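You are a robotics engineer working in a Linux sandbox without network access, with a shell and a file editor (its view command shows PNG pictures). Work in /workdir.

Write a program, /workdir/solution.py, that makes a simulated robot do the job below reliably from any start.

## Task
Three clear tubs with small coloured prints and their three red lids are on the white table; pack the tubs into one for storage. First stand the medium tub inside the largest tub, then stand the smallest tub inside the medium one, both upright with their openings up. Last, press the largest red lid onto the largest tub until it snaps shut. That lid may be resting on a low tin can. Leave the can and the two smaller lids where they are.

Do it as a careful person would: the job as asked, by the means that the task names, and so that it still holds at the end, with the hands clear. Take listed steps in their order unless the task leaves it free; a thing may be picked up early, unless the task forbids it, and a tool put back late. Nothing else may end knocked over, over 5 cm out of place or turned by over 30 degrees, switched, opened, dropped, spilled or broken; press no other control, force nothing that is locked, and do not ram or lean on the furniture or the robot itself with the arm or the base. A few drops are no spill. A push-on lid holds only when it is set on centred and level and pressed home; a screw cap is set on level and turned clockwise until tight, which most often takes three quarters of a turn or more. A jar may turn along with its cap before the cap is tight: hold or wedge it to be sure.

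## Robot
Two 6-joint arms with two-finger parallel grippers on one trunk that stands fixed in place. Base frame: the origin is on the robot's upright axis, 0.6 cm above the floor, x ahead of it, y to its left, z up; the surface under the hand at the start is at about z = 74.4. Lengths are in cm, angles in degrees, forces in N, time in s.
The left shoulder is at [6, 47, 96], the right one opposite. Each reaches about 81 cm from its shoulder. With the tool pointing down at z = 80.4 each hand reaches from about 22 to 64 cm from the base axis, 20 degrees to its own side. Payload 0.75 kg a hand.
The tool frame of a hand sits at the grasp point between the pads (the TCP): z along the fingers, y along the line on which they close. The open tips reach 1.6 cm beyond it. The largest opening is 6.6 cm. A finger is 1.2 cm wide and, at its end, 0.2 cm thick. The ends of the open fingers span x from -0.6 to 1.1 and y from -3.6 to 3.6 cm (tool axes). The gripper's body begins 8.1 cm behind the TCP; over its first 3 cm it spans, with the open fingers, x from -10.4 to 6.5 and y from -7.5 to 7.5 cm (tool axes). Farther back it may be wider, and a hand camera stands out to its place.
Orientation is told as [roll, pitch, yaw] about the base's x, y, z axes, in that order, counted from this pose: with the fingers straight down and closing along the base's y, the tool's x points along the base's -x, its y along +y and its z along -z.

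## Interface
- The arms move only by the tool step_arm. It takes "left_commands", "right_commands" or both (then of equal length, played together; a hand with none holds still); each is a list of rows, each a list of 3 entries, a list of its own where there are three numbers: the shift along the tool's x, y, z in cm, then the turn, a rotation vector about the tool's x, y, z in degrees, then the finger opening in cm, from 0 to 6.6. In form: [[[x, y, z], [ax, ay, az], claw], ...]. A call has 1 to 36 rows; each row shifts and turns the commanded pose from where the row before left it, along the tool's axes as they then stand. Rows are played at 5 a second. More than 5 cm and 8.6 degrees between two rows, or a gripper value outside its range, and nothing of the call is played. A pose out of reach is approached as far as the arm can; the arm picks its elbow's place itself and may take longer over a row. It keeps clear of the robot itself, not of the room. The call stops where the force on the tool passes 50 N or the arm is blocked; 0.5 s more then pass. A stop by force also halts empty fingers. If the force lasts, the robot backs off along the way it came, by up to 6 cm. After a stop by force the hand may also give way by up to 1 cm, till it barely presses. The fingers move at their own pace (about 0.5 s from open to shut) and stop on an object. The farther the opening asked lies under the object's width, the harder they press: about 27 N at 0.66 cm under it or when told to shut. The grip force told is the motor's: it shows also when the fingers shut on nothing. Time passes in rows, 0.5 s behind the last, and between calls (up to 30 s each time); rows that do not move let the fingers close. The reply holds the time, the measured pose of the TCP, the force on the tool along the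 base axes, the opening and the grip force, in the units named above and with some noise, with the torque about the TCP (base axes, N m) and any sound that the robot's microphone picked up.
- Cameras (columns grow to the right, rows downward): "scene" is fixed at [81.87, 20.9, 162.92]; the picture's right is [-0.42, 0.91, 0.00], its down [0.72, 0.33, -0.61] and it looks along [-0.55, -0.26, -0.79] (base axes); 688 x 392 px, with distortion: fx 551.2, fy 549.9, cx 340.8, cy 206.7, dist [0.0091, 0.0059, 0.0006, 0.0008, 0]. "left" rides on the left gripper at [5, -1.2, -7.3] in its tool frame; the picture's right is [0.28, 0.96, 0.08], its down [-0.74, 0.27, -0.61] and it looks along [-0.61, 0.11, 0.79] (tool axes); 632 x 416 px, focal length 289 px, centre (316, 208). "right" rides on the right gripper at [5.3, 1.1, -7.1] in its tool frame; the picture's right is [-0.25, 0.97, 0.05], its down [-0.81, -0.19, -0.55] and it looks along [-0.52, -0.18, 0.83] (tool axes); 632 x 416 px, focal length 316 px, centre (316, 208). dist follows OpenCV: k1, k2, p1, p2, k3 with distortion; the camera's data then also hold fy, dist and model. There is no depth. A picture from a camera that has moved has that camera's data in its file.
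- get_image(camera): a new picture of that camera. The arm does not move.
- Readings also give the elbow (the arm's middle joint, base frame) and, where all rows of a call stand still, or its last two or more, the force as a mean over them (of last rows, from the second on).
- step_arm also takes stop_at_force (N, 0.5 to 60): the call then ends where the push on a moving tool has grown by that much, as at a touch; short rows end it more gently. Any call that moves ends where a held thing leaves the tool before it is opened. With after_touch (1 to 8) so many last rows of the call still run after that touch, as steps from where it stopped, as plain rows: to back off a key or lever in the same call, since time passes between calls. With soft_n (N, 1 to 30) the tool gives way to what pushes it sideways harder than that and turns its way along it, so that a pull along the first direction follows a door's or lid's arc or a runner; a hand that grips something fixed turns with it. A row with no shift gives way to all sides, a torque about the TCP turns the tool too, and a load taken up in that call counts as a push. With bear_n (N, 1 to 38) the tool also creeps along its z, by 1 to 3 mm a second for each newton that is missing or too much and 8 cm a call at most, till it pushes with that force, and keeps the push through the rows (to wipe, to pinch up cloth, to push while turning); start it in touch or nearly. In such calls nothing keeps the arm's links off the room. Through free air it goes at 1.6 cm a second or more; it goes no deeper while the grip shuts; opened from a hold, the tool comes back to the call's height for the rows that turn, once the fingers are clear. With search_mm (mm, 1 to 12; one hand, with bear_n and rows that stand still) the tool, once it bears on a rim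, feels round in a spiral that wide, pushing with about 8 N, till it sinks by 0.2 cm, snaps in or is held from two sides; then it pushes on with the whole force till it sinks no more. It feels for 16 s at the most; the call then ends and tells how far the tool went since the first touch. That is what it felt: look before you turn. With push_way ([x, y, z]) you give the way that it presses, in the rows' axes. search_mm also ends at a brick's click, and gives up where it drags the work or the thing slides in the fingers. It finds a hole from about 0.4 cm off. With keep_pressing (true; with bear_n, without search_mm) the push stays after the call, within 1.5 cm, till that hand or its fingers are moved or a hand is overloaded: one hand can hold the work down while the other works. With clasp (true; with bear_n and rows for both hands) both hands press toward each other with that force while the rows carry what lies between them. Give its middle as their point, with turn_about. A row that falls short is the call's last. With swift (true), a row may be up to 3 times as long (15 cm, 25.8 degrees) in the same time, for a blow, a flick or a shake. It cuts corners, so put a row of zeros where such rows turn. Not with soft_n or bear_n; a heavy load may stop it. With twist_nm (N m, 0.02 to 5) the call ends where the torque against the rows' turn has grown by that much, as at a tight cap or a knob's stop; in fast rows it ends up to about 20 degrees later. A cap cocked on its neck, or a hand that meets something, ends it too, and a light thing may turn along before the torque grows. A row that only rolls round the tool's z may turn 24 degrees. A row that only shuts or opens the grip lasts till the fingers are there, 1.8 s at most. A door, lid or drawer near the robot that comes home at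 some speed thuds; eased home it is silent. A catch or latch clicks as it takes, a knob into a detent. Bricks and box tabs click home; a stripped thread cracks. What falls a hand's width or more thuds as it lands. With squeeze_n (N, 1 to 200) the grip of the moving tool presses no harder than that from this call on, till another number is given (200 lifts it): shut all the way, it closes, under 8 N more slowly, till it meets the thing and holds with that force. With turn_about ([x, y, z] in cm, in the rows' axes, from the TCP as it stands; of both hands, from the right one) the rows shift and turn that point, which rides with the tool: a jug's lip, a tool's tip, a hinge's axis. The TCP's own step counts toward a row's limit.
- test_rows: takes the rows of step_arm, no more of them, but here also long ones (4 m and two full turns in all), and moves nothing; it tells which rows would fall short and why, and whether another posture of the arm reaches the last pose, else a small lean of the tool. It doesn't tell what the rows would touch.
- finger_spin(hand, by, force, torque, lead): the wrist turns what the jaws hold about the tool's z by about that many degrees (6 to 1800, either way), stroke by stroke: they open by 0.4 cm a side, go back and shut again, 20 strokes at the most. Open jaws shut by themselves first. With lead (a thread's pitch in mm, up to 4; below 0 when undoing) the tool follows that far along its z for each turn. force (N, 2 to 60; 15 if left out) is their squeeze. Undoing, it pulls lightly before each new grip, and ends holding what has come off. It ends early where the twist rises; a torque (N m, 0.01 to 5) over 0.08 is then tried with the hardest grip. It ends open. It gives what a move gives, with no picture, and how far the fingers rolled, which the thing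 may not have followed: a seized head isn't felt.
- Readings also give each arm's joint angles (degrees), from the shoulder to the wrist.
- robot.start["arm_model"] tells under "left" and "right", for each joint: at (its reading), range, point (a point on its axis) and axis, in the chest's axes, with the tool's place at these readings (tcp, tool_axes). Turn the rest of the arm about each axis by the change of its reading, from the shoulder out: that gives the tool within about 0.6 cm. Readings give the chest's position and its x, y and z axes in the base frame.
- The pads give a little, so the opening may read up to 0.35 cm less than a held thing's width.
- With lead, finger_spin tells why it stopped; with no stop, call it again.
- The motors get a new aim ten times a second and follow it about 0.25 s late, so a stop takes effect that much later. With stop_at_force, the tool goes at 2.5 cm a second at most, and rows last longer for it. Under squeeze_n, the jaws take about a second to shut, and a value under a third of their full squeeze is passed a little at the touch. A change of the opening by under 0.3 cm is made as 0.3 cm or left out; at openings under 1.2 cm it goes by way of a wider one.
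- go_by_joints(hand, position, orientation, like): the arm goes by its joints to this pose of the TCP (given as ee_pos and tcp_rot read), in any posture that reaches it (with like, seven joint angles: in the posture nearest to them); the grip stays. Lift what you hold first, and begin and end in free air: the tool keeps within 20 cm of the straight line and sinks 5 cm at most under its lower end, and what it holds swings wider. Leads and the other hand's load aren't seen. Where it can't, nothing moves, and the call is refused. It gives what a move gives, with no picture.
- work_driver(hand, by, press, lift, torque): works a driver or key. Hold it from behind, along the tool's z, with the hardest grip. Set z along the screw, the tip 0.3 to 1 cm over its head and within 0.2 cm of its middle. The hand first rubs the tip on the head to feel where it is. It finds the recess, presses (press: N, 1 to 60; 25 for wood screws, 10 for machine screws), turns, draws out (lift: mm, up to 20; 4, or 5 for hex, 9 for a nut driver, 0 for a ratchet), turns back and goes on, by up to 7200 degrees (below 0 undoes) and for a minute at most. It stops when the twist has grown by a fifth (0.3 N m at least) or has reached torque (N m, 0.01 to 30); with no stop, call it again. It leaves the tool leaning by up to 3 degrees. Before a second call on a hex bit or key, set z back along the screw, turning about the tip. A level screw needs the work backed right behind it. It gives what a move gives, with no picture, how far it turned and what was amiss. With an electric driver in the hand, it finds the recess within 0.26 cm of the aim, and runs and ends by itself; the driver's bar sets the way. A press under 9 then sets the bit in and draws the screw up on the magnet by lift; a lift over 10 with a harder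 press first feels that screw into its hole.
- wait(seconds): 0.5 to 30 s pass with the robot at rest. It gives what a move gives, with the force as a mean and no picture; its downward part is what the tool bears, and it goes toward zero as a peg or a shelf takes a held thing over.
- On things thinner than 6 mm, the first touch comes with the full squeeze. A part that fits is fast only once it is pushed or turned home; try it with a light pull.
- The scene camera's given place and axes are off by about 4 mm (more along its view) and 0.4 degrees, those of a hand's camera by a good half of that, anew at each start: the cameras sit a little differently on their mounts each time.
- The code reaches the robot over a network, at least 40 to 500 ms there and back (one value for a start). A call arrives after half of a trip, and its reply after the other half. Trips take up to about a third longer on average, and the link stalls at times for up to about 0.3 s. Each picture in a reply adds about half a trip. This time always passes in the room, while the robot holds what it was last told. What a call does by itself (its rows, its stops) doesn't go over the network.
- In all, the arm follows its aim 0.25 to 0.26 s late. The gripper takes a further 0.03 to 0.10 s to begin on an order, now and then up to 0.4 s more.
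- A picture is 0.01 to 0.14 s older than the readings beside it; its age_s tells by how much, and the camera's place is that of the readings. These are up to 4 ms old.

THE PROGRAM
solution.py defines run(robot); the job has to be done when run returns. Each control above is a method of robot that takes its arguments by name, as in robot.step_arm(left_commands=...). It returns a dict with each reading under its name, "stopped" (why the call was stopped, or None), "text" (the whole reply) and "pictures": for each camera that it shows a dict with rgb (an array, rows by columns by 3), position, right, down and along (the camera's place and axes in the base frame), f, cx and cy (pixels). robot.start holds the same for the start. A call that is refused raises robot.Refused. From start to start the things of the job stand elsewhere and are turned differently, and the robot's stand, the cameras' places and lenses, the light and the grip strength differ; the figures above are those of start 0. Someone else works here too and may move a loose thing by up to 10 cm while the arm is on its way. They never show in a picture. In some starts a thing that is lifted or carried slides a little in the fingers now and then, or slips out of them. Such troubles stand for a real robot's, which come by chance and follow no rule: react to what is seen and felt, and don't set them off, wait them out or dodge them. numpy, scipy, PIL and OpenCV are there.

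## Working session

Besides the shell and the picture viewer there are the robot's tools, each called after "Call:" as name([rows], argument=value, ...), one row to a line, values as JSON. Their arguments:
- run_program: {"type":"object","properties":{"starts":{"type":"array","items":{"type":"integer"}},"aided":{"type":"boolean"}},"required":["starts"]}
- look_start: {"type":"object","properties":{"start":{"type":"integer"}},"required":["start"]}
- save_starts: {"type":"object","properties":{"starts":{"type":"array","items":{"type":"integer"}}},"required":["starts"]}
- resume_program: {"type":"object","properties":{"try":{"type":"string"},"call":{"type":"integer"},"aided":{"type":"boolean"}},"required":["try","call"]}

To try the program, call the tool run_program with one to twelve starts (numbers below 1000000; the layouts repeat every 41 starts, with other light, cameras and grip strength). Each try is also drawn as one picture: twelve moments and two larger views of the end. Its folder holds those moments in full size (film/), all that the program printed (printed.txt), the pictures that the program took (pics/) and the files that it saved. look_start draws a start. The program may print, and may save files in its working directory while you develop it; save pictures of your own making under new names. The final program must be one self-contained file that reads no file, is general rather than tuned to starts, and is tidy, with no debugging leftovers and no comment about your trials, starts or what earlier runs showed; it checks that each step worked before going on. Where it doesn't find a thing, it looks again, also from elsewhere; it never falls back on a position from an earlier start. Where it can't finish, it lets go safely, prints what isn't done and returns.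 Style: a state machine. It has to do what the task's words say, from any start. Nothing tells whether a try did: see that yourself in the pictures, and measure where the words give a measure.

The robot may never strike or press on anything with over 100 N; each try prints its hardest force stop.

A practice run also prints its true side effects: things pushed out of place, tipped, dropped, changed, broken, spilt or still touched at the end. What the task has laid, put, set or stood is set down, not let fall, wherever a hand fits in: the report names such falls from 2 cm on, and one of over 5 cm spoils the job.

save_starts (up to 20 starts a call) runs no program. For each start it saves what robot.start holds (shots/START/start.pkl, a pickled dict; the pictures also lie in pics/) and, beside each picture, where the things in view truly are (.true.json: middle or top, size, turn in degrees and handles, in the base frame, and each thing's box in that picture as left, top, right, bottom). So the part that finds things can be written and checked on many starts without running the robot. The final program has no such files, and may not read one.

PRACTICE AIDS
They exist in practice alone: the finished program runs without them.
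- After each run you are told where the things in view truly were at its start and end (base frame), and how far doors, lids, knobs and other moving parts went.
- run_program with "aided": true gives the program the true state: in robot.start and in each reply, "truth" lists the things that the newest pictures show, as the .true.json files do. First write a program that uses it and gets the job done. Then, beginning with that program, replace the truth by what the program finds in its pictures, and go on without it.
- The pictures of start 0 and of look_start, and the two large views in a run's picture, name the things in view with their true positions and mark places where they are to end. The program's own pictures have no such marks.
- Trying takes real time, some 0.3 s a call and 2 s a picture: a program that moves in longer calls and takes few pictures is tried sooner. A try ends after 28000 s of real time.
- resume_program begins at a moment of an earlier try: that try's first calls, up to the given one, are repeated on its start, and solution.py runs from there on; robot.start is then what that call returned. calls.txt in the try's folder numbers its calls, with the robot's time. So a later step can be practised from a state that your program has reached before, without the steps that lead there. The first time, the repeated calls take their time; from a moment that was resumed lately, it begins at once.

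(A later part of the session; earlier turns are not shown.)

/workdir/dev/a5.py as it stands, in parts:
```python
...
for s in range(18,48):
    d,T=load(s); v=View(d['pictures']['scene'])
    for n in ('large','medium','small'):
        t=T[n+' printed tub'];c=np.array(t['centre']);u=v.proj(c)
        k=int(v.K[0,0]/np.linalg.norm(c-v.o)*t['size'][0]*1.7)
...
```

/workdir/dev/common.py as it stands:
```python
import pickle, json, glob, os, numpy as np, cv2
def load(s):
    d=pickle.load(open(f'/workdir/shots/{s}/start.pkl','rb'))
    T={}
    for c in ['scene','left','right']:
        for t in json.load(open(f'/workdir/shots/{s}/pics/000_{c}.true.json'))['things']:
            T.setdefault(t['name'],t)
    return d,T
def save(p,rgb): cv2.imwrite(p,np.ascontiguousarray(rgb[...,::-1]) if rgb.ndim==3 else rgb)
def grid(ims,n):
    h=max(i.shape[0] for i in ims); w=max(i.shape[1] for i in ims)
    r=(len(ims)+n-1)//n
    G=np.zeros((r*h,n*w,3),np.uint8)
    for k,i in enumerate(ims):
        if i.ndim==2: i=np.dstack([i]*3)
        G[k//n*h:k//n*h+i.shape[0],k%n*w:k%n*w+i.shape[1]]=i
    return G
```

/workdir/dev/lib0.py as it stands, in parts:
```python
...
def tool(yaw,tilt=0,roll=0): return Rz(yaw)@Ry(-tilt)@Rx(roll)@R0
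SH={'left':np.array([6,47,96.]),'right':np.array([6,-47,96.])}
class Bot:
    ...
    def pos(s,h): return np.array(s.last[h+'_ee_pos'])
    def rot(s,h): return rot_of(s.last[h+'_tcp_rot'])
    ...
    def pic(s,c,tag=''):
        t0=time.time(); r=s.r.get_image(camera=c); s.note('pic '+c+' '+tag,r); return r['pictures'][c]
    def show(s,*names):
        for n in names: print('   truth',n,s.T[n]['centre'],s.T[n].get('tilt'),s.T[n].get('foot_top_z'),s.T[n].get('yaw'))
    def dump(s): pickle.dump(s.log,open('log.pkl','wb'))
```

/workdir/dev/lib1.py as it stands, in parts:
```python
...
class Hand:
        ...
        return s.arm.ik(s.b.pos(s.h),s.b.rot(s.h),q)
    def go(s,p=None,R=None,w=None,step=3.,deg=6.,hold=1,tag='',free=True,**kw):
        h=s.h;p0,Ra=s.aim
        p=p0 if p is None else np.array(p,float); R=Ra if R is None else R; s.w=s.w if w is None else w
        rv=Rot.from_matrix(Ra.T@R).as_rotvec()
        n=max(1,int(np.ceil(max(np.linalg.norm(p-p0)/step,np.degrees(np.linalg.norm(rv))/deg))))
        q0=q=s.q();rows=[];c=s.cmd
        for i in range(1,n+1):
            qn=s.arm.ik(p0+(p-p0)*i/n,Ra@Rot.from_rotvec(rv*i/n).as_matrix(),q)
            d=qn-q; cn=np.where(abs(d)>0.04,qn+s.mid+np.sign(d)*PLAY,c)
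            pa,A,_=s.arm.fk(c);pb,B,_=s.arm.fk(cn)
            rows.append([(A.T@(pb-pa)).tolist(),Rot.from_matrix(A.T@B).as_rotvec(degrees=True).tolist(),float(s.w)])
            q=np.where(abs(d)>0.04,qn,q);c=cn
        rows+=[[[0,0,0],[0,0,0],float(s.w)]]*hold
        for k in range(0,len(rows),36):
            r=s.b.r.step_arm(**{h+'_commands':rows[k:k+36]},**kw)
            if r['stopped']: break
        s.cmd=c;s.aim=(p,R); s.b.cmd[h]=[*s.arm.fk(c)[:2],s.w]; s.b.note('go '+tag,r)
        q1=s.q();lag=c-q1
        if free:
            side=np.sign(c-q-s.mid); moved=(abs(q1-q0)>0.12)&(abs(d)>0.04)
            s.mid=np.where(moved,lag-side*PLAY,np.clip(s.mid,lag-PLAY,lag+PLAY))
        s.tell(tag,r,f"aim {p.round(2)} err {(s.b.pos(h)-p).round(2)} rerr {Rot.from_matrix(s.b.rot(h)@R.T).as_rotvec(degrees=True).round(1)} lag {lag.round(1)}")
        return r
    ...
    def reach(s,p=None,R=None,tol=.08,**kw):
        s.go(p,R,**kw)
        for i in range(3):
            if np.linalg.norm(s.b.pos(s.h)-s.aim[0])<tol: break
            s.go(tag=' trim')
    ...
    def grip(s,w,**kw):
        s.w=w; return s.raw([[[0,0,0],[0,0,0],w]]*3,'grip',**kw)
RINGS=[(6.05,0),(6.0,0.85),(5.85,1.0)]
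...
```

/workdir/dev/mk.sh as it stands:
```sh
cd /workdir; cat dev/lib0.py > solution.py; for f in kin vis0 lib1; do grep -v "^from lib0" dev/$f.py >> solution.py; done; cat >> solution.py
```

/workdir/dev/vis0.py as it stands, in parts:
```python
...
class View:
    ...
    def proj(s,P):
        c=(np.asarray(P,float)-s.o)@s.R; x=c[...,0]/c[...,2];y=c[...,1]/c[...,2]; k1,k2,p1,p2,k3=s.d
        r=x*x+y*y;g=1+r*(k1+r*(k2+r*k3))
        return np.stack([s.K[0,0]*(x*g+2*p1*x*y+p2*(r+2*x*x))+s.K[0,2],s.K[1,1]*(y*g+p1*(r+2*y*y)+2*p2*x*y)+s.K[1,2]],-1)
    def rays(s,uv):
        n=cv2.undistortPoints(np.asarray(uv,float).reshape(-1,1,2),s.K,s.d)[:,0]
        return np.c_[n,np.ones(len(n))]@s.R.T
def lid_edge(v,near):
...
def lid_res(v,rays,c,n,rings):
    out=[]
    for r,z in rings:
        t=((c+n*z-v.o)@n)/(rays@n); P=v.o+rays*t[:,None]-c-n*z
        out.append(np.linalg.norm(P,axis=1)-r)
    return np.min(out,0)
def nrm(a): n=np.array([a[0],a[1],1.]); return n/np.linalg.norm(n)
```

```bash
cd /workdir/dev; cat > a6.py <<'E'
from common import *; from vis0 import *
import sys
np.set_printoptions(precision=2,suppress=True,linewidth=200)
TUBS={'large':(5.6,6.7),'medium':(4.65,5.5),'small':(3.5,4.3)}
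CELL=.2
def ring(r,w=.12):
    n=int((r+3*w)/CELL)+1;y,x=np.mgrid[-n:n+1,-n:n+1]*CELL
    k=np.exp(-.5*((np.hypot(x,y)-r)/w)**2);a=np.arctan2(y,x);return (k/k.sum()).astype(np.float32),a
def feats(v,z0,box):
    f=v.rgb.astype(np.float32);g=f.mean(2);L=np.log(g+20)
    med=cv2.medianBlur(v.rgb,15).astype(np.float32);mg=med.mean(2)
    white=np.median(med[mg>np.percentile(mg,60)],0);rel=med/white
    plain=((rel.mean(2)>.42)&(np.ptp(rel,axis=2)<.2*rel.mean(2))).astype(np.float32)
    s=cv2.GaussianBlur(f,(0,0),.8);dark=np.clip(((1-s/(med+1)).max(2)-.06)/.15,0,1)*cv2.erode(plain,np.ones((5,5)))
    X,Y=np.meshgrid(np.arange(box[0],box[1],CELL,dtype=np.float32),np.arange(box[2],box[3],CELL,dtype=np.float32))
    def uv(z):
        q=v.proj(np.dstack([X[::5,::5],Y[::5,::5],0*X[::5,::5]+z])+[2*CELL,2*CELL,0]).astype(np.float32)
        return cv2.resize(np.clip(q,-3000,3000),None,fx=5,fy=5)
    pl=lambda im,q:cv2.remap(im,q,None,cv2.INTER_LINEAR)
    cor=lambda im,k:cv2.filter2D(im,-1,k.astype(np.float32),borderType=cv2.BORDER_CONSTANT)
    out={}
    for n,(r,H) in TUBS.items():
        q=uv(z0+H);I=cv2.GaussianBlur(cv2.remap(L,q,None,cv2.INTER_LINEAR,borderMode=cv2.BORDER_REPLICATE),(0,0),.8);ok=pl(plain,q)
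        xx,yy,xy=[cv2.Sobel(I,-1,a,b,ksize=3) for a,b in ((2,0),(0,2),(1,1))]
        mag=np.sqrt(xx*xx+yy*yy+2*xy*xy);w=ok/np.sqrt(mag**2+(2*np.median(mag[ok>.5]))**2)
        k,a=ring(r)
        iso=-cor((xx+yy)*w,k);ori=-cor((xx-yy)*w,k*np.cos(2*a))-cor(2*xy*w,k*np.sin(2*a))
        rimdark=cor(pl(dark,q),k)
        pr=sum(cor(pl(dark,uv(z0+H*t)),ring(r*(.88+.1*t),.2)[0]) for t in (.38,.5,.62))/3
        q=uv(z0+H/2);okk=cor(pl(plain,q),ring(r*.6,r*.25)[0]);outer=cor(pl(dark,q),ring(r+2.2,.4)[0]);inner=cor(pl(dark,q),ring(r*.25,r*.15)[0])
        out[n]=np.dstack([ori,iso,np.sqrt(np.maximum(pr,0)),np.sqrt(np.maximum(rimdark,0)),np.sqrt(np.maximum(outer,0)),np.sqrt(np.maximum(inner,0)),okk])
    return X,Y,out
if __name__=='__main__':
    D=[]
    for s in range(120):
        d,T=load(s); v=View(d['pictures']['scene']);t0=time.time()
        X,Y,F=feats(v,75,(0,85,-125,125))
        for n,f in F.items():
            sc=f[...,0]+.3*f[...,1]+.7*f[...,2]-.3*f[...,4];pk=np.argwhere((sc==cv2.dilate(sc,np.ones((11,11))))&(sc>.1));pk=pk[np.argsort(-sc[pk[:,0],pk[:,1]])[:25]]
            for i,j in pk:
                ds={m:np.hypot(*(np.array(T[m+' printed tub']['centre'][:2])-[X[i,j],Y[i,j]])) for m in TUBS}
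                c=np.array(T[n+' printed tub']['centre']);c[2]=T[n+' printed tub']['foot_top_z'][1]-.1;c=v.o+(c-v.o)*(75+TUBS[n][1]-v.o[2])/(c[2]-v.o[2])
                D.append([s,list(TUBS).index(n),X[i,j],Y[i,j],np.hypot(c[0]-X[i,j],c[1]-Y[i,j]),min(ds.values()),sc[i,j],*f[i,j]])
    print(time.time()-t0);np.save('D.npy',np.array(D))
E
time python3 a6.py; cat > a7.py <<'E'
import numpy as np
from scipy.optimize import minimize
np.set_printoptions(precision=2,suppress=True,linewidth=200)
D=np.load('D.npy');y=np.zeros(len(D))
for s in range(120):
    for k in range(3):
        i=np.where((D[:,0]==s)&(D[:,1]==k)&(D[:,4]<2.5))[0]
        if len(i): y[i[0]]=1
        else: print('missing',s,k)
def ev(sc):
    R=[]
    for s in range(120):
        for k in range(3):
            m=(D[:,0]==s)&(D[:,1]==k)
            if (m&(y==1)).any(): R.append([s,k,sc[m&(y==1)][0],sc[m&(y==0)&(D[:,4]>2.5)].max(),sc[m&(D[:,5]>10)].max(),D[m&(y==1),4][0]])
    R=np.array(R);print(R[np.argsort(R[:,2]-R[:,3])[:8]],np.percentile(R[:,2],[0,1,5,50]),np.percentile(R[:,3],[50,95,99,100]),np.percentile(R[:,4],[50,95,99,100]),np.percentile(R[:,5],[50,95,100]))
ev(D[:,6])
X=np.c_[D[:,7:],np.ones(len(D))]
w=minimize(lambda w:np.logaddexp(0,-(2*y-1)*(X@w)).sum()+.002*w[:-1]@w[:-1],np.zeros(X.shape[1])).x;print(w,w/w[0]);ev(X[:,:-1]@w[:-1]/w[0])
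E
python3 a7.py
```

```text
0.5983893871307373
missing 31 0
missing 80 1
missing 83 1
missing 83 2
[[48.    0.    0.51  1.1   1.1   1.59]
 [80.    0.    0.52  1.01  0.66  1.05]
 [11.    2.    0.8   1.23  1.23  1.58]
 [ 1.    0.    0.59  1.01  1.01  0.98]
 [61.    0.    0.46  0.78  0.78  0.84]
 [54.    0.    0.46  0.78  0.69  0.14]
 [17.    1.    0.68  0.99  0.99  1.73]
 [56.    2.    0.99  1.26  1.26  0.42]] [0.46 0.51 0.65 1.05] [0.76 0.99 1.2  1.27] [0.75 0.96 1.2  1.27] [0.73 1.51 2.33]
[ 32.99 -16.28  21.2  -13.56 -15.45 -10.43  14.71 -26.31] [ 1.   -0.49  0.64 -0.41 -0.47 -0.32  0.45 -0.8 ]
[[61.    0.    0.51  0.7   0.64  0.84]
 [ 8.    2.    0.5   0.68  0.68  1.07]
 [91.    0.    0.51  0.66  0.54  0.66]
 [80.    0.    0.6   0.7   0.59  1.05]
 [56.    2.    0.83  0.88  0.88  0.42]
 [25.    0.    0.66  0.7   0.68  1.94]
 [11.    2.    0.79  0.81  0.81  1.58]
 [54.    0.    0.67  0.69  0.69  0.14]] [0.5  0.63 0.75 0.98] [0.69 0.77 0.81 0.88] [0.65 0.76 0.8  0.88] [0.73 1.51 2.33]
real	1m15.572s
user	1m18.742s
sys	0m1.387s
```

```bash
cd /workdir/dev; cat > a8.py <<'E'
from common import *; from vis0 import *
from a6 import TUBS
D=np.load('D.npy');w=np.array([1,-.49,.64,-.41,-.47,-.32,.45]);sc=D[:,7:]@w
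def crop(s,k,xy,txt):
    d,T=load(s); v=View(d['pictures']['scene']);r,H=list(TUBS.values())[k]
    if xy is None: xy=T[list(TUBS)[k]+' printed tub']['centre'][:2]
    c=np.r_[xy,75+H/2];u=v.proj(c);n=int(v.K[0,0]/np.linalg.norm(c-v.o)*r*4)
    im=cv2.getRectSubPix(v.rgb,(n,n),(float(u[0]),float(u[1]))).astype(float)
    im=cv2.resize(np.clip((im/np.median(im)-1)*300+140,0,255).astype(np.uint8),(170,170),interpolation=cv2.INTER_CUBIC)
    a=np.linspace(0,6.28,13)
    for q in (v.proj(c+np.c_[r*np.cos(a),r*np.sin(a),0*a+H/2])-u+n/2)*170/n: cv2.circle(im,tuple(q.astype(int).tolist()),1,(255,255,0),-1)
    cv2.putText(im,f'{s} {k} {txt}',(2,12),0,.45,(0,255,0));return im
ims=[crop(s,k,None,'miss') for s,k in ((31,0),(80,1),(83,1),(83,2))]
best=[]
for s in range(120):
    for k in range(3):
        i=np.where((D[:,0]==s)&(D[:,1]==k)&(D[:,4]<2.5))[0]
        if len(i): best.append(i[sc[i].argmax()])
for i in sorted(best,key=lambda i:sc[i])[:12]: ims.append(crop(int(D[i,0]),int(D[i,1]),D[i,2:4],'T%.2f'%sc[i]))
for i in [i for i in np.argsort(-sc) if D[i,4]>2.5][:24]: ims.append(crop(int(D[i,0]),int(D[i,1]),D[i,2:4],'F%.2f'%sc[i]))
save('t.png',grid(ims,8))
E
python3 a8.py
```

```text
(no output)
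```

View /workdir/dev/t.png

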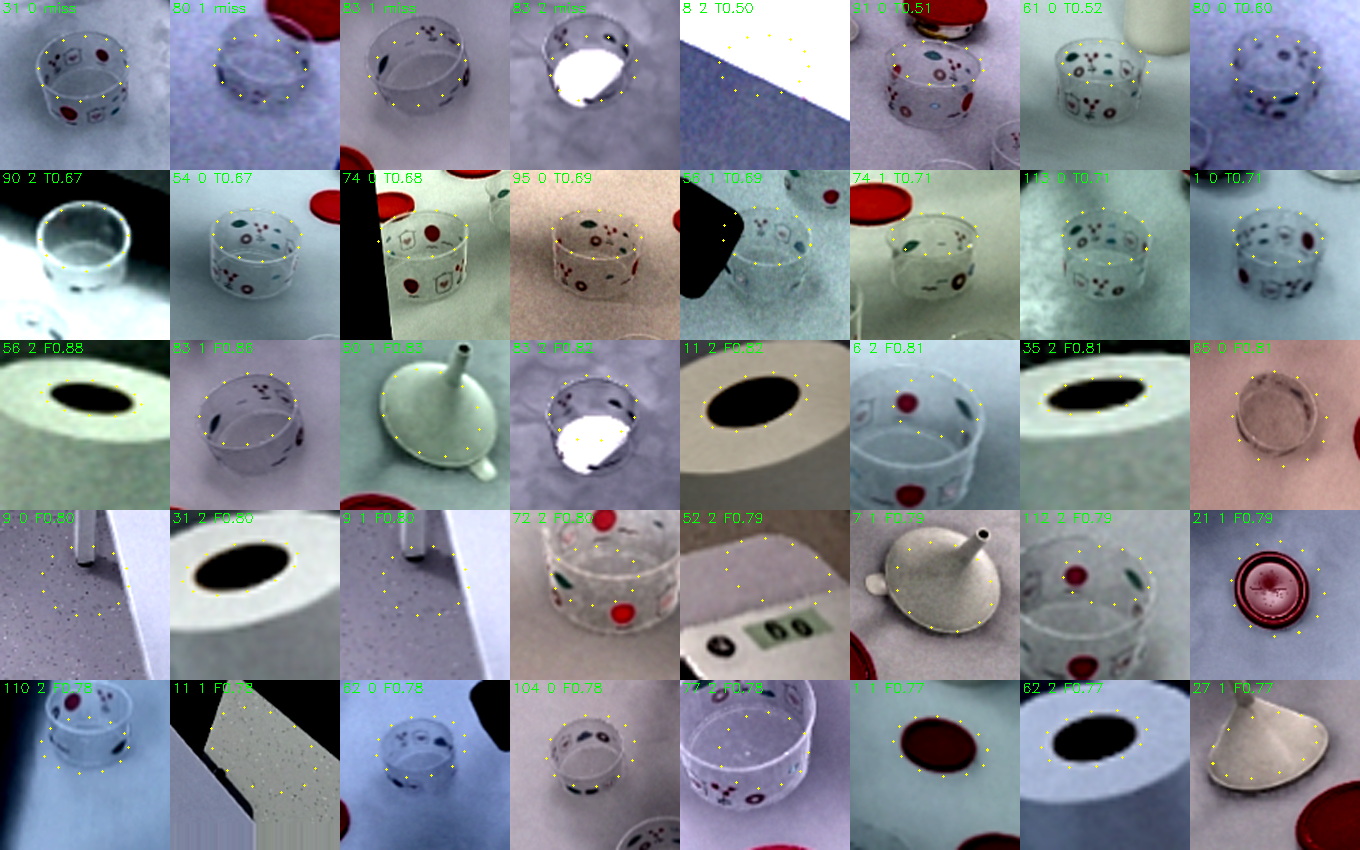

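```bash
cd /workdir/dev; cat > a6.py <<'E'
from common import *; from vis0 import *
import sys
np.set_printoptions(precision=2,suppress=True,linewidth=200)
TUBS={'large':(5.6,6.7),'medium':(4.65,5.5),'small':(3.5,4.3)}
def samp(im,uv):
    q=np.clip(uv,-9,9999).astype(np.float32)
    return cv2.remap(im,q.reshape(-1,q.shape[-2],2),None,cv2.INTER_LINEAR).reshape(q.shape[:-1]+im.shape[2:])
def circ(n): a=np.arange(n)*2*np.pi/n; return np.c_[np.cos(a),np.sin(a),0*a]
UP=np.array([0,0,1.])
def cands(v,z0,box):
    f=v.rgb.astype(np.float32);L=cv2.GaussianBlur(np.log(f.mean(2)+20),(0,0),.6)
    med=cv2.medianBlur(v.rgb,15).astype(np.float32);mg=med.mean(2)
    white=np.median(med[mg>np.percentile(mg,60)],0);rel=med/white
    plain=((rel.mean(2)>.42)&(np.ptp(rel,axis=2)<.2*rel.mean(2))).astype(np.float32)
    s=cv2.GaussianBlur(f,(0,0),.9);dark=np.clip(((1-s/(med+1)).max(2)-.05)/.15,0,1)*cv2.erode(plain,np.ones((5,5)))
    soft=cv2.GaussianBlur(dark,(0,0),1.0)
    noise=np.median(abs(L-cv2.GaussianBlur(L,(0,0),2))[plain>0])
    G=np.stack(np.meshgrid(np.arange(box[0],box[1],1.),np.arange(box[2],box[3],1.),[z0]),-1).reshape(-1,3)
    G=G[samp(cv2.dilate(plain,np.ones((15,15))),v.proj(G[:,None]+2*UP))[:,0]>0]
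    out={};C=circ(32);sub=np.stack(np.meshgrid(*[np.arange(-.4,.41,.2)]*2,[0]),-1).reshape(-1,3)
    for n,(r,H) in TUBS.items():
        pr=np.sqrt(np.mean([samp(soft,v.proj(G[:,None]+C*r*(.9+.08*t)+UP*H*t)) for t in (.4,.6)],0).reshape(len(G),4,8).mean(2)).mean(1)
        away=(G-v.o)/abs(G-v.o)[:,2:]@C.T
        uo=v.proj(G[:,None]+C*(r+1.3)+UP*H*np.clip(.5+2.5*away,0,1)[...,None])
        outer=np.sqrt(samp(soft,uo).reshape(len(G),4,8).mean(2)).mean(1)
        k=np.argsort(-(pr-.7*outer))[:500]
        ui=v.proj(G[k,None]+C*r*.6+UP*H/2)
        a,b=np.log(np.median(samp(s,uo[k]),1)+10),np.log(np.median(samp(s,ui),1)+10)
        tone=np.clip(abs((a-b).mean(1)),0,.3);hue=np.clip(np.ptp(a-b,axis=1),0,.1);pl=samp(plain,ui).mean(1)
        P=(G[k,None]+sub).reshape(-1,3);u=v.proj(P[:,None]+circ(64)*r+UP*H)
        t=np.roll(u,1,1)-np.roll(u,-1,1);nn=t[...,::-1]*[1,-1]/np.linalg.norm(t,axis=2,keepdims=True)*2.0
        m=samp(L,u);p,q=m-samp(L,u+nn),m-samp(L,u-nn)
        ok=samp(plain,u)
        rid=np.tanh((p+q-.5*abs(p-q))/(8*noise))*ok*(abs(p-q)<.25)
        rim=rid.mean(1).reshape(len(k),-1);j=rim.argmax(1);i=np.arange(len(k))*len(sub)+j
        low=np.sort(rid[i].reshape(len(k),8,8).mean(2),1)[:,:4].mean(1)
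        rd=np.sqrt(samp(dark,u[i]).mean(1))
        out[n]=(P[i],np.c_[rim.max(1),low,pr[k],outer[k],rd,tone,hue,pl,np.median(rim,1)])
    return out
W=np.array([1,0,1.5,-1,-.3,-.5,-2,.3,0])
if __name__=='__main__':
    D=[]
    for s in range(120):
        d,T=load(s); v=View(d['pictures']['scene']);t0=time.time()
        for n,(P,F) in cands(v,75,(0,85,-125,125)).items():
            sc=F@W;got=[]
            for i in np.argsort(-sc):
                if any(np.linalg.norm(P[i]-P[j])<1.5 for j in got): continue
                got.append(i)
                ds={m:np.hypot(*(np.array(T[m+' printed tub']['centre'][:2])-P[i,:2])) for m in TUBS}
                c=np.array(T[n+' printed tub']['centre']);c[2]=T[n+' printed tub']['foot_top_z'][1]-.1;c=v.o+(c-v.o)*(75+TUBS[n][1]-v.o[2])/(c[2]-v.o[2])
                D.append([s,list(TUBS).index(n),*P[i,:2],np.hypot(*(c-P[i])[:2]),min(ds.values()),sc[i],*F[i]])
                if len(got)>25:break
    print(time.time()-t0);np.save('D.npy',np.array(D))
E
time python3 a6.py; sed -i 's/2\.5/3.3/g; s/print(w,w\/w\[0\])/print(w,w\/w[0]);np.save("w.npy",w[:-1]\/w[0])/' a7.py;  sed -i 's/2\.5/3.3/g; s/w=np.array(\[1,-.49[^]]*\])/w=np.load("w.npy")/' a8.py; python3 a7.py; python3 a8.py
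```

```text
0.3660440444946289
missing 8 2
missing 31 1
missing 50 2
missing 56 1
missing 70 0
missing 84 1
[[ 80.     1.     0.78   1.26   1.26   2.52]
 [ 80.     0.     0.7    1.12   1.12   3.28]
 [ 84.     0.     1.12   1.47   1.47   0.61]
 [ 40.     2.     0.8    1.14   1.14   1.53]
 [ 25.     2.     1.09   1.42   1.42   0.61]
 [111.     1.     0.91   1.18   1.03   0.64]
 [ 19.     2.     0.75   1.     1.     2.46]
 [ 83.     1.     0.83   1.06   1.06   2.64]] [0.69 0.72 0.84 1.35] [0.89 1.2  1.35 1.47] [0.87 1.2  1.35 1.47] [0.75 1.63 3.28]
[ 26.67  -9.47  12.52 -26.49  -4.55  -7.57 -28.48  22.68  -9.02 -34.4 ] [ 1.   -0.36  0.47 -0.99 -0.17 -0.28 -1.07  0.85 -0.34 -1.29]
[[25.    2.    1.24  1.36  1.36  0.61]
 [60.    2.    0.97  1.06  1.03  3.15]
 [80.    0.    1.07  1.16  1.14  3.28]
 [48.    1.    1.    1.1   1.01  2.83]
 [61.    0.    1.13  1.21  1.11  2.95]
 [91.    0.    1.08  1.15  1.15  3.06]
 [19.    2.    1.06  1.13  1.13  2.46]
 [47.    1.    1.07  1.14  1.05  1.19]] [0.97 1.07 1.18 1.5 ] [1.15 1.28 1.32 1.36] [1.08 1.25 1.31 1.36] [0.75 1.63 3.28]
real	0m51.408s
user	1m22.707s
sys	0m4.298s
```

View /workdir/dev/t.png

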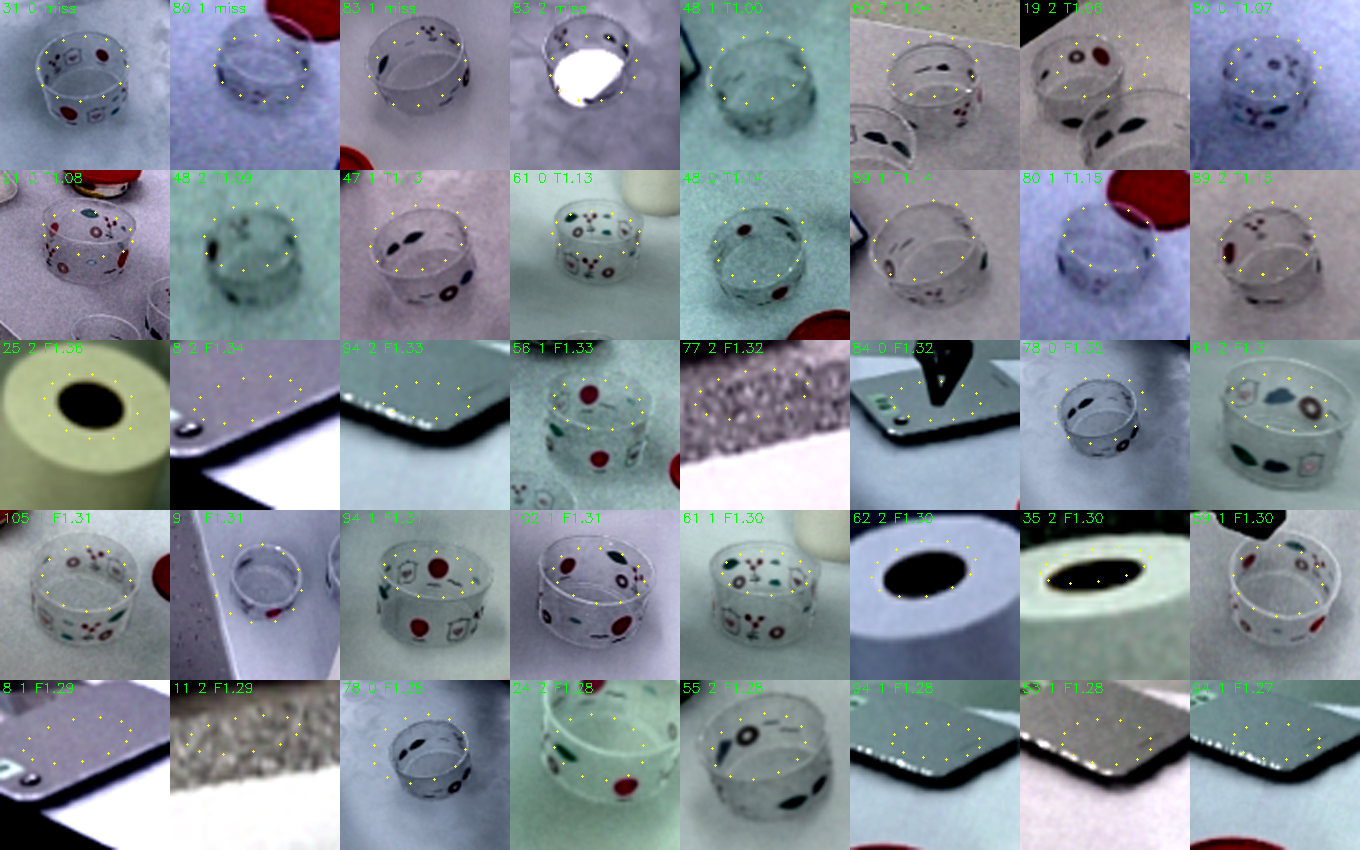

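View /workdir/dev/t.png

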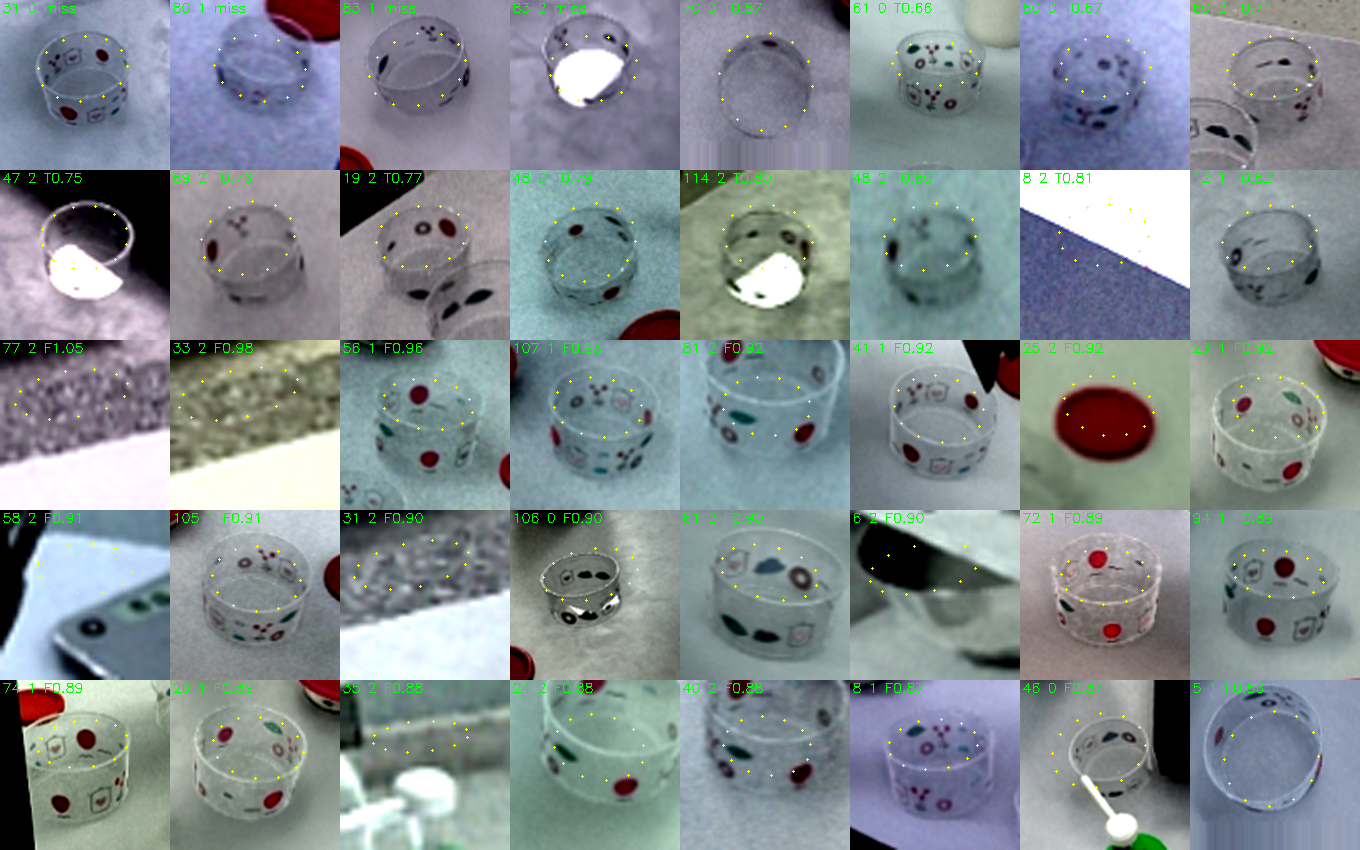

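```bash
cd /workdir/dev; cat > vis1.py <<'E'
UP=np.array([0,0,1.])
def samp(im,uv):
    q=np.clip(uv,-9,9999).astype(np.float32)
    return cv2.remap(im,q.reshape(-1,q.shape[-2],2),None,cv2.INTER_LINEAR).reshape(q.shape[:-1]+im.shape[2:])
def circ(n,nr=UP):
    a=np.arange(n)*2*np.pi/n;u=np.cross([0,1,0],nr);u/=np.linalg.norm(u);return np.outer(np.cos(a),u)+np.outer(np.sin(a),np.cross(nr,u))
def lattice(*ax): return np.stack(np.meshgrid(*ax,indexing='ij'),-1).reshape(-1,len(ax))
def span(h,s): n=int(round(h/s));return np.arange(-n,n+1)*s
def finger_offset(v,p,R):
    x0,x1,t,ax,ay,cx,cy=.745,-.215,.265,.205,.42,-.357,.098; P=[];D=[]
    for sg in (-1,1):
        m=np.array([1,sg,1])
        for a,d,ts in (([x0,3.3+t,1.6],[-ax,-ay,1],-np.linspace(.25,2.2,8)),([x0,3.3,1.6],[x1-x0,0,0],np.linspace(.2,.8,6)),([x1,3.3,1.6],[cx,cy,-1],np.linspace(.25,2.2,8))):
            for u in ts: P.append((np.array(a)+u*np.array(d))*m);D.append(np.array(d)*m*sg)
    P=p+np.array(P)@R.T;D=np.array(D)@R.T
    g=cv2.GaussianBlur(v.rgb.max(2).astype(np.float32),(0,0),1.0)
    t=v.proj(P+.01*D)-v.proj(P);t/=np.linalg.norm(t,axis=-1,keepdims=True);n=t[:,::-1]*[-1,1]
    O=lattice(span(.7,.07),span(.7,.07),span(1.2,.15))@v.R.T;uv=v.proj(P[None]-O[:,None])
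    o=O[np.clip(np.log(samp(g,uv+3*n)+5)-np.log(samp(g,uv-3*n)+5),-.5,.5).mean(1).argmax()]
    uv=v.proj(P-o);s=span(4,.1)
    pr=samp(g,uv[:,None]+(s[:,None]+.7)*n[:,None])-samp(g,uv[:,None]+(s[:,None]-.7)*n[:,None]);e=uv+s[pr.argmax(1)][:,None]*n
    f=least_squares(lambda o:((v.proj(P-o)-e)*n).sum(1),o,loss='soft_l1',f_scale=.5)
    return R.T@f.x,np.median(abs(f.fun))
def rim_fit(v,c0,r,n0=UP,xy=2.5,dz=1.2,dbg=False):
    g=v.rgb.astype(np.float32).mean(2);px=v.K[0,0]/np.linalg.norm(c0-v.o)
    mx=cv2.GaussianBlur(v.rgb.max(2),(0,0),1.5);ok=cv2.erode((mx>.5*np.percentile(mx,80)).astype(np.float32),np.ones((9,9)),borderValue=0)
    L=np.log(g+20);L1=cv2.GaussianBlur(L,(0,0),max(.8,.09*px));L0=cv2.GaussianBlur(L,(0,0),max(.7,.05*px))
    d=max(.3,2.5/px)
    def ridge(L,c,C,rr):
        U=[v.proj(c+C*(rr+k*d)) for k in (-1,0,1)];a,m,b=[samp(L,u) for u in U];w=samp(ok,U[0])*samp(ok,U[2])
        return (2*m-a-b-.6*abs(a-b))*w,w
    C=circ(48,n0);ray=(c0-v.o)/abs(c0-v.o)[2];G=lattice(span(xy,.15),span(xy,.15),span(dz,.4));G=c0+G*[1,1,0]+G[:,2:]*ray
    sc=np.concatenate([np.tanh(ridge(L1,g[:,None],C,r)[0]/.04).clip(-.2,1).mean(1) for g in np.array_split(G,len(G)//20000+1)])
    c=G[sc.argmax()];n=n0;N=180
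    for half in (.45,.3,.2,.15):
        C=circ(N,n);s=span(half,.015);R_,w=ridge(L0,c,C[:,None],r+s[:,None]);R_=ndi.gaussian_filter1d(np.clip(R_,-.05,.4),2,axis=0,mode='wrap')
        j=R_.argmax(1);h=R_.max(1);good=(w.min(1)>.9)&(j>0)&(j<len(s)-1)&(h>.004)
        if good.sum()<25: return None
        ry=(c+C*(r+s[j])[:,None]-v.o)[good];wt=np.sqrt(np.clip(h[good]/.04,0,1))
        f=least_squares(lambda x:np.r_[wt*lid_res(v,ry,x[:3],nrm(x[3:]),[(r,0)]),.3*(x[3:]-n0[:2]/n0[2])],np.r_[c,n[:2]/n[2]],loss='cauchy',f_scale=.04)
        c,n=f.x[:3],nrm(f.x[3:])
    inl=(abs(f.fun[:-2])/wt<.06).sum()
    out=dict(c=c,n=n,seen=(w.min(1)>.9).mean(),inl=inl/max(1,(w.min(1)>.9).sum()),sc=sc.max(),h=np.median(h[good]))
    if dbg:
        im=samp(L,v.proj(c+circ(700,n)[None]*(r+span(.8,.02))[:,None,None]));im=cv2.GaussianBlur(im,(0,0),2,sigmaY=.3)
        out['im']=np.clip((im-np.median(im,0))*900+128,0,255).astype(np.uint8)
    return out
E
cat > a9.py <<'E'
from common import *; from vis0 import *
exec(open('vis1.py').read())
np.set_printoptions(precision=2,suppress=True,linewidth=200)
L=pickle.load(open('../runs/004_start0/log.pkl','rb'));ims=[]
for t,r,c in L:
    if 'right' in r.get('pictures',{}):
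        v=View(r['pictures']['right'])
        for c0,rr in (([53.4,-27.1,79.8],4.68),([52.1,-9.4,81],5.63)):
            t0=time.time();o=rim_fit(v,np.array(c0),rr,dbg=True)
            if o: print(rr,o['c']-c0,np.degrees(o['n'][:2]),np.array([o[k] for k in ('seen','inl','sc','h')]),round(time.time()-t0,2));ims.append(o['im'])
save('t.png',grid(ims,2))
E
python3 a9.py
```

```text
4.68 [-0.48  0.68  0.93] [ 0.39 -0.73] [1.   0.88 0.72 0.13] 0.09
5.63 [-0.7   0.5   1.05] [ 0.13 -0.44] [0.45 1.   0.4  0.12] 0.07
4.68 [-0.26  0.23  0.79] [ 0.14 -0.95] [0.98 0.98 0.85 0.15] 0.06
5.63 [-0.56  0.03  0.99] [ 0.01 -0.97] [0.53 1.   0.55 0.22] 0.07
4.68 [-0.27  0.14  0.7 ] [-0.06 -0.37] [0.84 0.91 0.67 0.17] 0.07
5.63 [-0.63 -0.18  1.77] [-2.3  -7.58] [0.21 1.   0.27 0.29] 0.08
4.68 [-0.32  0.09  0.69] [-0.1  -0.28] [0.77 0.85 0.59 0.14] 0.06
4.68 [-0.33  0.11  0.69] [-0.   -0.21] [0.69 0.84 0.47 0.14] 0.07
5.63 [-0.55  0.18  0.53] [ 0.57 -0.56] [0.17 1.   0.21 0.25] 0.07
4.68 [-0.32  0.09  0.67] [-0.3  -0.28] [0.67 0.82 0.52 0.14] 0.06
4.68 [-0.33  0.1   0.69] [ 0.02 -0.38] [0.81 0.85 0.61 0.16] 0.06
4.68 [-0.32  0.09  0.67] [-0.33 -0.4 ] [0.86 0.86 0.66 0.18] 0.06
```

View /workdir/dev/t.png

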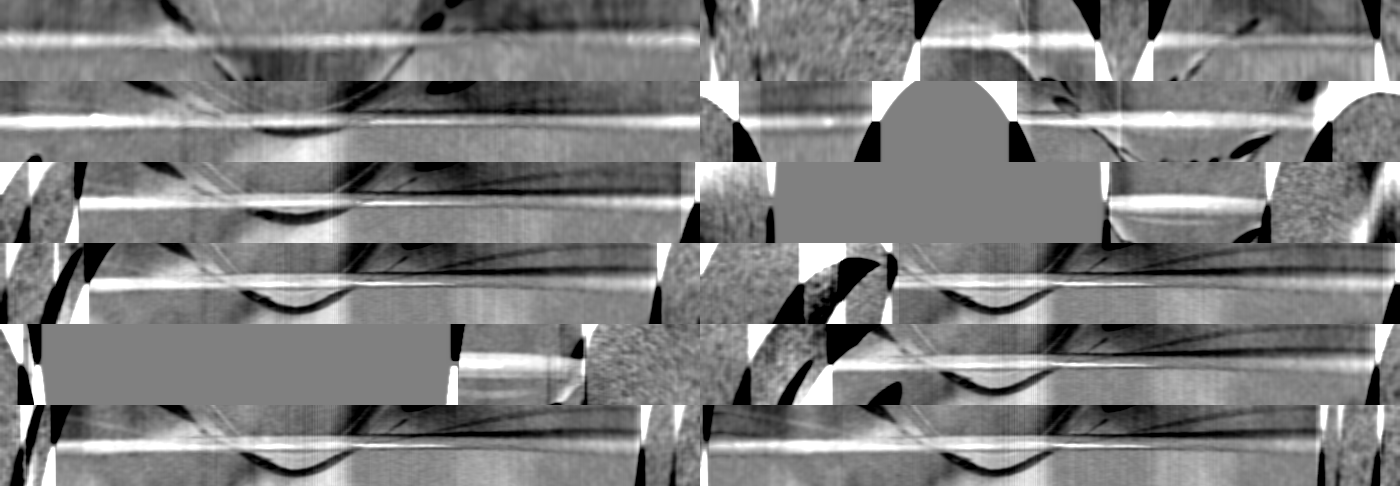

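```bash
cd /workdir; sed -i 's/kin vis0 lib1/kin vis0 vis1 lib1/' dev/mk.sh; sed -i 's/step=3.,deg=6.,hold=1/step=2.2,deg=4.5,hold=1/; s/tol=.08/tol=.2/' dev/lib1.py
sh dev/mk.sh <<'E'
OFF={}
def view(b,h,tag=''):
    v=View(b.pic(h,tag)); v.o=v.o+b.rot(h)@OFF[h]; return v
def see_lid(b,cam,c0,tag=''):
    v=view(b,cam,tag); E=lid_edge(v,v.proj(c0)); E=E[(E.min(1)>4)&(E[:,0]<v.rgb.shape[1]-5)&(E[:,1]<v.rgb.shape[0]-5)]; ry=v.rays(E)
    f=least_squares(lambda x:lid_res(v,ry,x[:3],nrm(x[3:]),RINGS),np.r_[c0,0,0],loss='soft_l1',f_scale=.03)
    print('   lid',cam,len(E),f.x[:3].round(2),'tilt',np.degrees(f.x[3:]).round(1),'res %.3f'%np.median(abs(f.fun)),'tool',((f.x[:3]-b.pos(cam))@b.rot(cam)).round(2)); b.show('large lid')
    return f.x[:3],nrm(f.x[3:])
RR={'large':5.63,'medium':4.68,'small':3.53}
def top(b,n): t=b.T[n+' printed tub']; return np.r_[t['centre'][:2],t['centre'][2]+t['size'][2]/2-.1]
def see_tub(b,h,n):
    v=view(b,h,n); o=rim_fit(v,top(b,n),RR[n],xy=1.5)
    t=b.T[n+' printed tub']
    if o is None: print('   none',n,t); return None
    print('   ',n,o['c'].round(2),np.degrees(o['n'][:2]).round(1),np.round([o[k] for k in ('seen','inl','sc','h')],2),'tool',((o['c']-b.pos(h))@b.rot(h)).round(2),np.degrees(o['n']@b.rot(h)[:,:2]).round(1),'true',top(b,n).round(1),t['tilt'],t['foot_top_z']); return o['c']
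def run(robot):
    b=Bot(robot)
    try:
        for h in SH: OFF[h],e=finger_offset(View(robot.start['pictures'][h]),b.pos(h),b.rot(h)); print(h,OFF[h],e)
        b.pic('scene'); HL=Hand(b,'left'); H=Hand(b,'right'); h='right'
        HL.go([38,40,104],tool(0))
        az=lambda p:np.degrees(np.arctan2(p[1]-SH[h][1],p[0]-SH[h][0]))
        big=top(b,'large'); tilt=np.degrees(np.arcsin(max(0,np.linalg.norm((big-SH[h])[:2])-57)/20)); print('tilt',tilt)
        tip=np.array([.27,0,1.6])
        for n,drop,sh in (('medium',.9,.35),('small',1.8,.3)):
            big=top(b,'large');R2=tool(az(big),tilt)
            H.reach(big+R2[:,1]*4+[0,0,6]-R2@tip,R2,w=3,tag='look');bg=see_tub(b,h,'large')
            c=top(b,n);R=tool(az(c),tilt);r=RR[n]-.1
            G=lambda c,R:c+R[:,1]*r+[0,0,-1.2]-R@tip
            H.reach(G(c,R)+[0,0,8],R,w=3,tag='above');c=see_tub(b,h,n)
            H.reach(G(c,R),R,step=1,tag='down');see_tub(b,h,n)
            H.grip(0);see_tub(b,h,n)
            H.go(G(c,R)+[0,0,9],tag='lift');c2=see_tub(b,h,n)
            o=(c2-b.pos(h))@b.rot(h)
            P=bg-R2[:,1]*sh-R2@o
            H.reach(P+[0,0,7.5],R2,tag='over');see_tub(b,h,n);see_tub(b,h,'large')
            for dz in (2,0,-drop+.4,-drop):
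                H.go(P+[0,0,dz],step=.7,free=False,tag='in');see_tub(b,h,n);b.show('large printed tub')
            H.grip(.9);see_tub(b,h,n);b.show('large printed tub')
            H.go(H.aim[0]+[0,0,8],step=1,tag='out');see_tub(b,h,n);see_tub(b,h,'large');b.pic('scene')
        H.go([38,-35,104],tool(0))
        h='left';H=HL
        lid=np.array(b.T['large lid']['centre'])-[0,0,.5]
        for tilt,up,sq in ((0,.15,200),(0,.15,10),(0,.3,200),(20,.1,200),(32,.1,200)):
            lid=np.array(b.T['large lid']['centre'])-[0,0,.5]
            if tilt>25 and np.linalg.norm((lid-SH[h])[:2])<50: continue
            print('LID',tilt,up,sq)
            R=tool(az(lid),tilt); tip=np.array([0.74 if tilt else .27,0,1.6])
            G=lambda c,R:c-R[:,1]*5.7+[0,0,.5+up]-R@tip
            H.reach(G(lid,R)+[0,0,5],R,w=2.,tag='above')
            c,n=see_lid(b,h,lid)
            H.reach(G(c,R)+[0,0,1],R,tag='near')
            c,n=see_lid(b,h,c)
            H.go(G(c,R),R,step=.25,free=False,tag='down')
            c2,n=see_lid(b,h,c)
            H.grip(0,squeeze_n=sq)
            c2,n=see_lid(b,h,c)
            H.go(G(c,R)+[0,0,2],step=.5,tag='lift')
            c2,n=see_lid(b,h,c2+[0,0,2])
            H.go(G(c,R)+[0,0,.1],step=.5,free=False,tag='back');H.grip(2.);H.go(G(c,R)+[0,0,3],step=.5,tag='up');see_lid(b,h,c)
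    finally: b.dump()
E
```

```text
(no output)
```

Call:
run_program(starts=[2], aided=true)

```text
start 2: the program crashed; ended at 40 s after 39 calls; force stops 0; side effects: the hand isn't clear of tub medium; picture: runs/009_start2/film.png
truly, at the start (base frame, cm): medium printed tub middle [58.2, -21.9, 77.8], turned 113.0 degrees; tub large top [55.3, 1.8, 75.3], turned -117.0 degrees; small printed tub middle [43.0, -11.1, 77.2], turned 163.0 degrees; tub medium top [58.2, -21.9, 75.3], turned 113.0 degrees; large printed tub middle [55.3, 1.8, 78.4], turned -117.0 degrees; large lid middle [53.0, 21.8, 79.0], turned -42.0 degrees; can of tuna middle [53.0, 21.8, 76.9], turned -42.0 degrees
truly, at the end (base frame, cm): medium printed tub middle [58.2, -0.2, 78.1], turned 133.0 degrees; tub large top [58.2, 0.3, 75.3], turned -122.0 degrees; small printed tub middle [43.0, -11.1, 77.2], turned 163.0 degrees; tub medium top [58.2, -0.2, 75.6], turned 133.0 degrees; large printed tub middle [58.2, 0.3, 78.4], turned -122.0 degrees; small lid middle [70.1, 0.8, 75.5], turned -60.0 degrees; large lid middle [53.0, 21.8, 79.0], turned -42.0 degrees; can of tuna middle [53.0, 21.8, 76.9], turned -42.0 degrees; washing-up liquid middle [81.1, 11.2, 82.4], turned -140.0 degrees; washing-up liquid pump middle [80.3, 12.1, 92.9], slid to -0.0 (shut 0.0, open 1.3); kitchen scale tare button middle [30.5, 45.2, 76.9], slid to -0.0 (shut 0.0, open 0.2); medium lid middle [72.9, -18.3, 75.5], turned -36.0 degrees; kitchen scale middle [34.8, 54.5, 75.9], turned -57.0 degrees
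truly, parts that move: kitchen scale tare button slides from 0 (shut) to 2 (open) mm: -0 at the start, -0 to -0 on the way, -0 at the end; washing-up liquid pump slides from 0 (shut) to 13 (open) mm: -0 at the start, -0 to -0 on the way, -0 at the end
13] rerr [ 2.5 -4.6  1.4] lag [-0.3  3.1  1.6  0.2  0.2  1.9] F [-7.5, -5.0, 19.0] w 0.58 gf 32.9 
   none medium {'name': 'medium printed tub', 'centre': [60.1, 1.6, 84.0], 'size': [9.6, 9.6, 5.6], 'yaw': 132.0, 'tilt': 15, 'foot_top_z': [79.7, 88.3]}
   truth large printed tub [57.0, 1.7, 80.1] 24 [73.8, 86.3] -112.0
in         t=35.8 aim [55.97  3.29 80.12] err [0.9  0.99 5.49] rerr [ 2.7 -4.8  1.3] lag [-0.3  3.3  1.8  0.3  0.2  1.7] F [3.3, 6.2, 22.4] w 0.58 gf 33.0 
   none medium {'name': 'medium printed tub', 'centre': [60.0, 1.6, 84.0], 'size': [9.6, 9.6, 5.6], 'yaw': 131.0, 'tilt': 15, 'foot_top_z': [79.6, 88.4]}
   truth large printed tub [57.0, 1.7, 80.0] 23 [73.8, 86.3] -113.0
grip       t=37.2 [56.28, 3.98, 83.02] F [-9.7, -6.5, 12.6] w 1.15 gf 14.8 
   none medium {'name': 'medium printed tub', 'centre': [58.5, 1.2, 83.7], 'size': [9.6, 9.6, 5.6], 'yaw': 128.0, 'tilt': 25, 'foot_top_z': [78.4, 89.0]}
   truth large printed tub [56.7, 1.3, 78.9] 6 [74.8, 83.1] -118.0
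out        t=39.0 aim [55.97  3.29 88.12] err [ 0.14  0.09 -4.38] rerr [ 0.1 -0.1 -0. ] lag [-0.1 -5.6 -2.1 -0.3  5.1 -0. ] F [3.9, 3.8, 0.6] w 0.9 gf 0.0 stopped in row 4 (right hand): the held thing left the tool; the commanded pose is now the measured one stopped in row 4 (right hand): the held thing left the tool; the commanded pose is now the measured one
    medium [58.66 -0.53 80.98] [ 2.9 -2. ] [0.62 0.66 0.3  0.12] tool [ 2.45 -4.57  1.58] [-36.   -3.5] true [58.2 -0.2 80.8] 0 [75.3, 80.9]
    large [58.96 -0.2  81.56] [1.7 0.4] [0.47 0.53 0.26 0.16] tool [ 1.74 -4.55  1.4 ] [-36.7  -0.9] true [58.2  0.3 81.7] 0 [75.0, 81.8]
Traceback (most recent call last):
  File "solution.py", line 224, in run
    H.reach(big+R2[:,1]*4+[0,0,6]-R2@tip,R2,w=3,tag='look');bg=see_tub(b,h,'large')
    ~~~~~~~^^^^^^^^^^^^^^^^^^^^^^^^^^^^^^^^^^^^^^^^^^^^^^^^
  File "solution.py", line 184, in reach
    s.go(p,R,**kw)
    ~~~~^^^^^^^^^^
  File "solution.py", line 171, in go
    r=s.b.r.step_arm(**{h+'_commands':rows[k:k+36]},**kw)
Refused: row 1 steps farther than a row can; nothing moved
```

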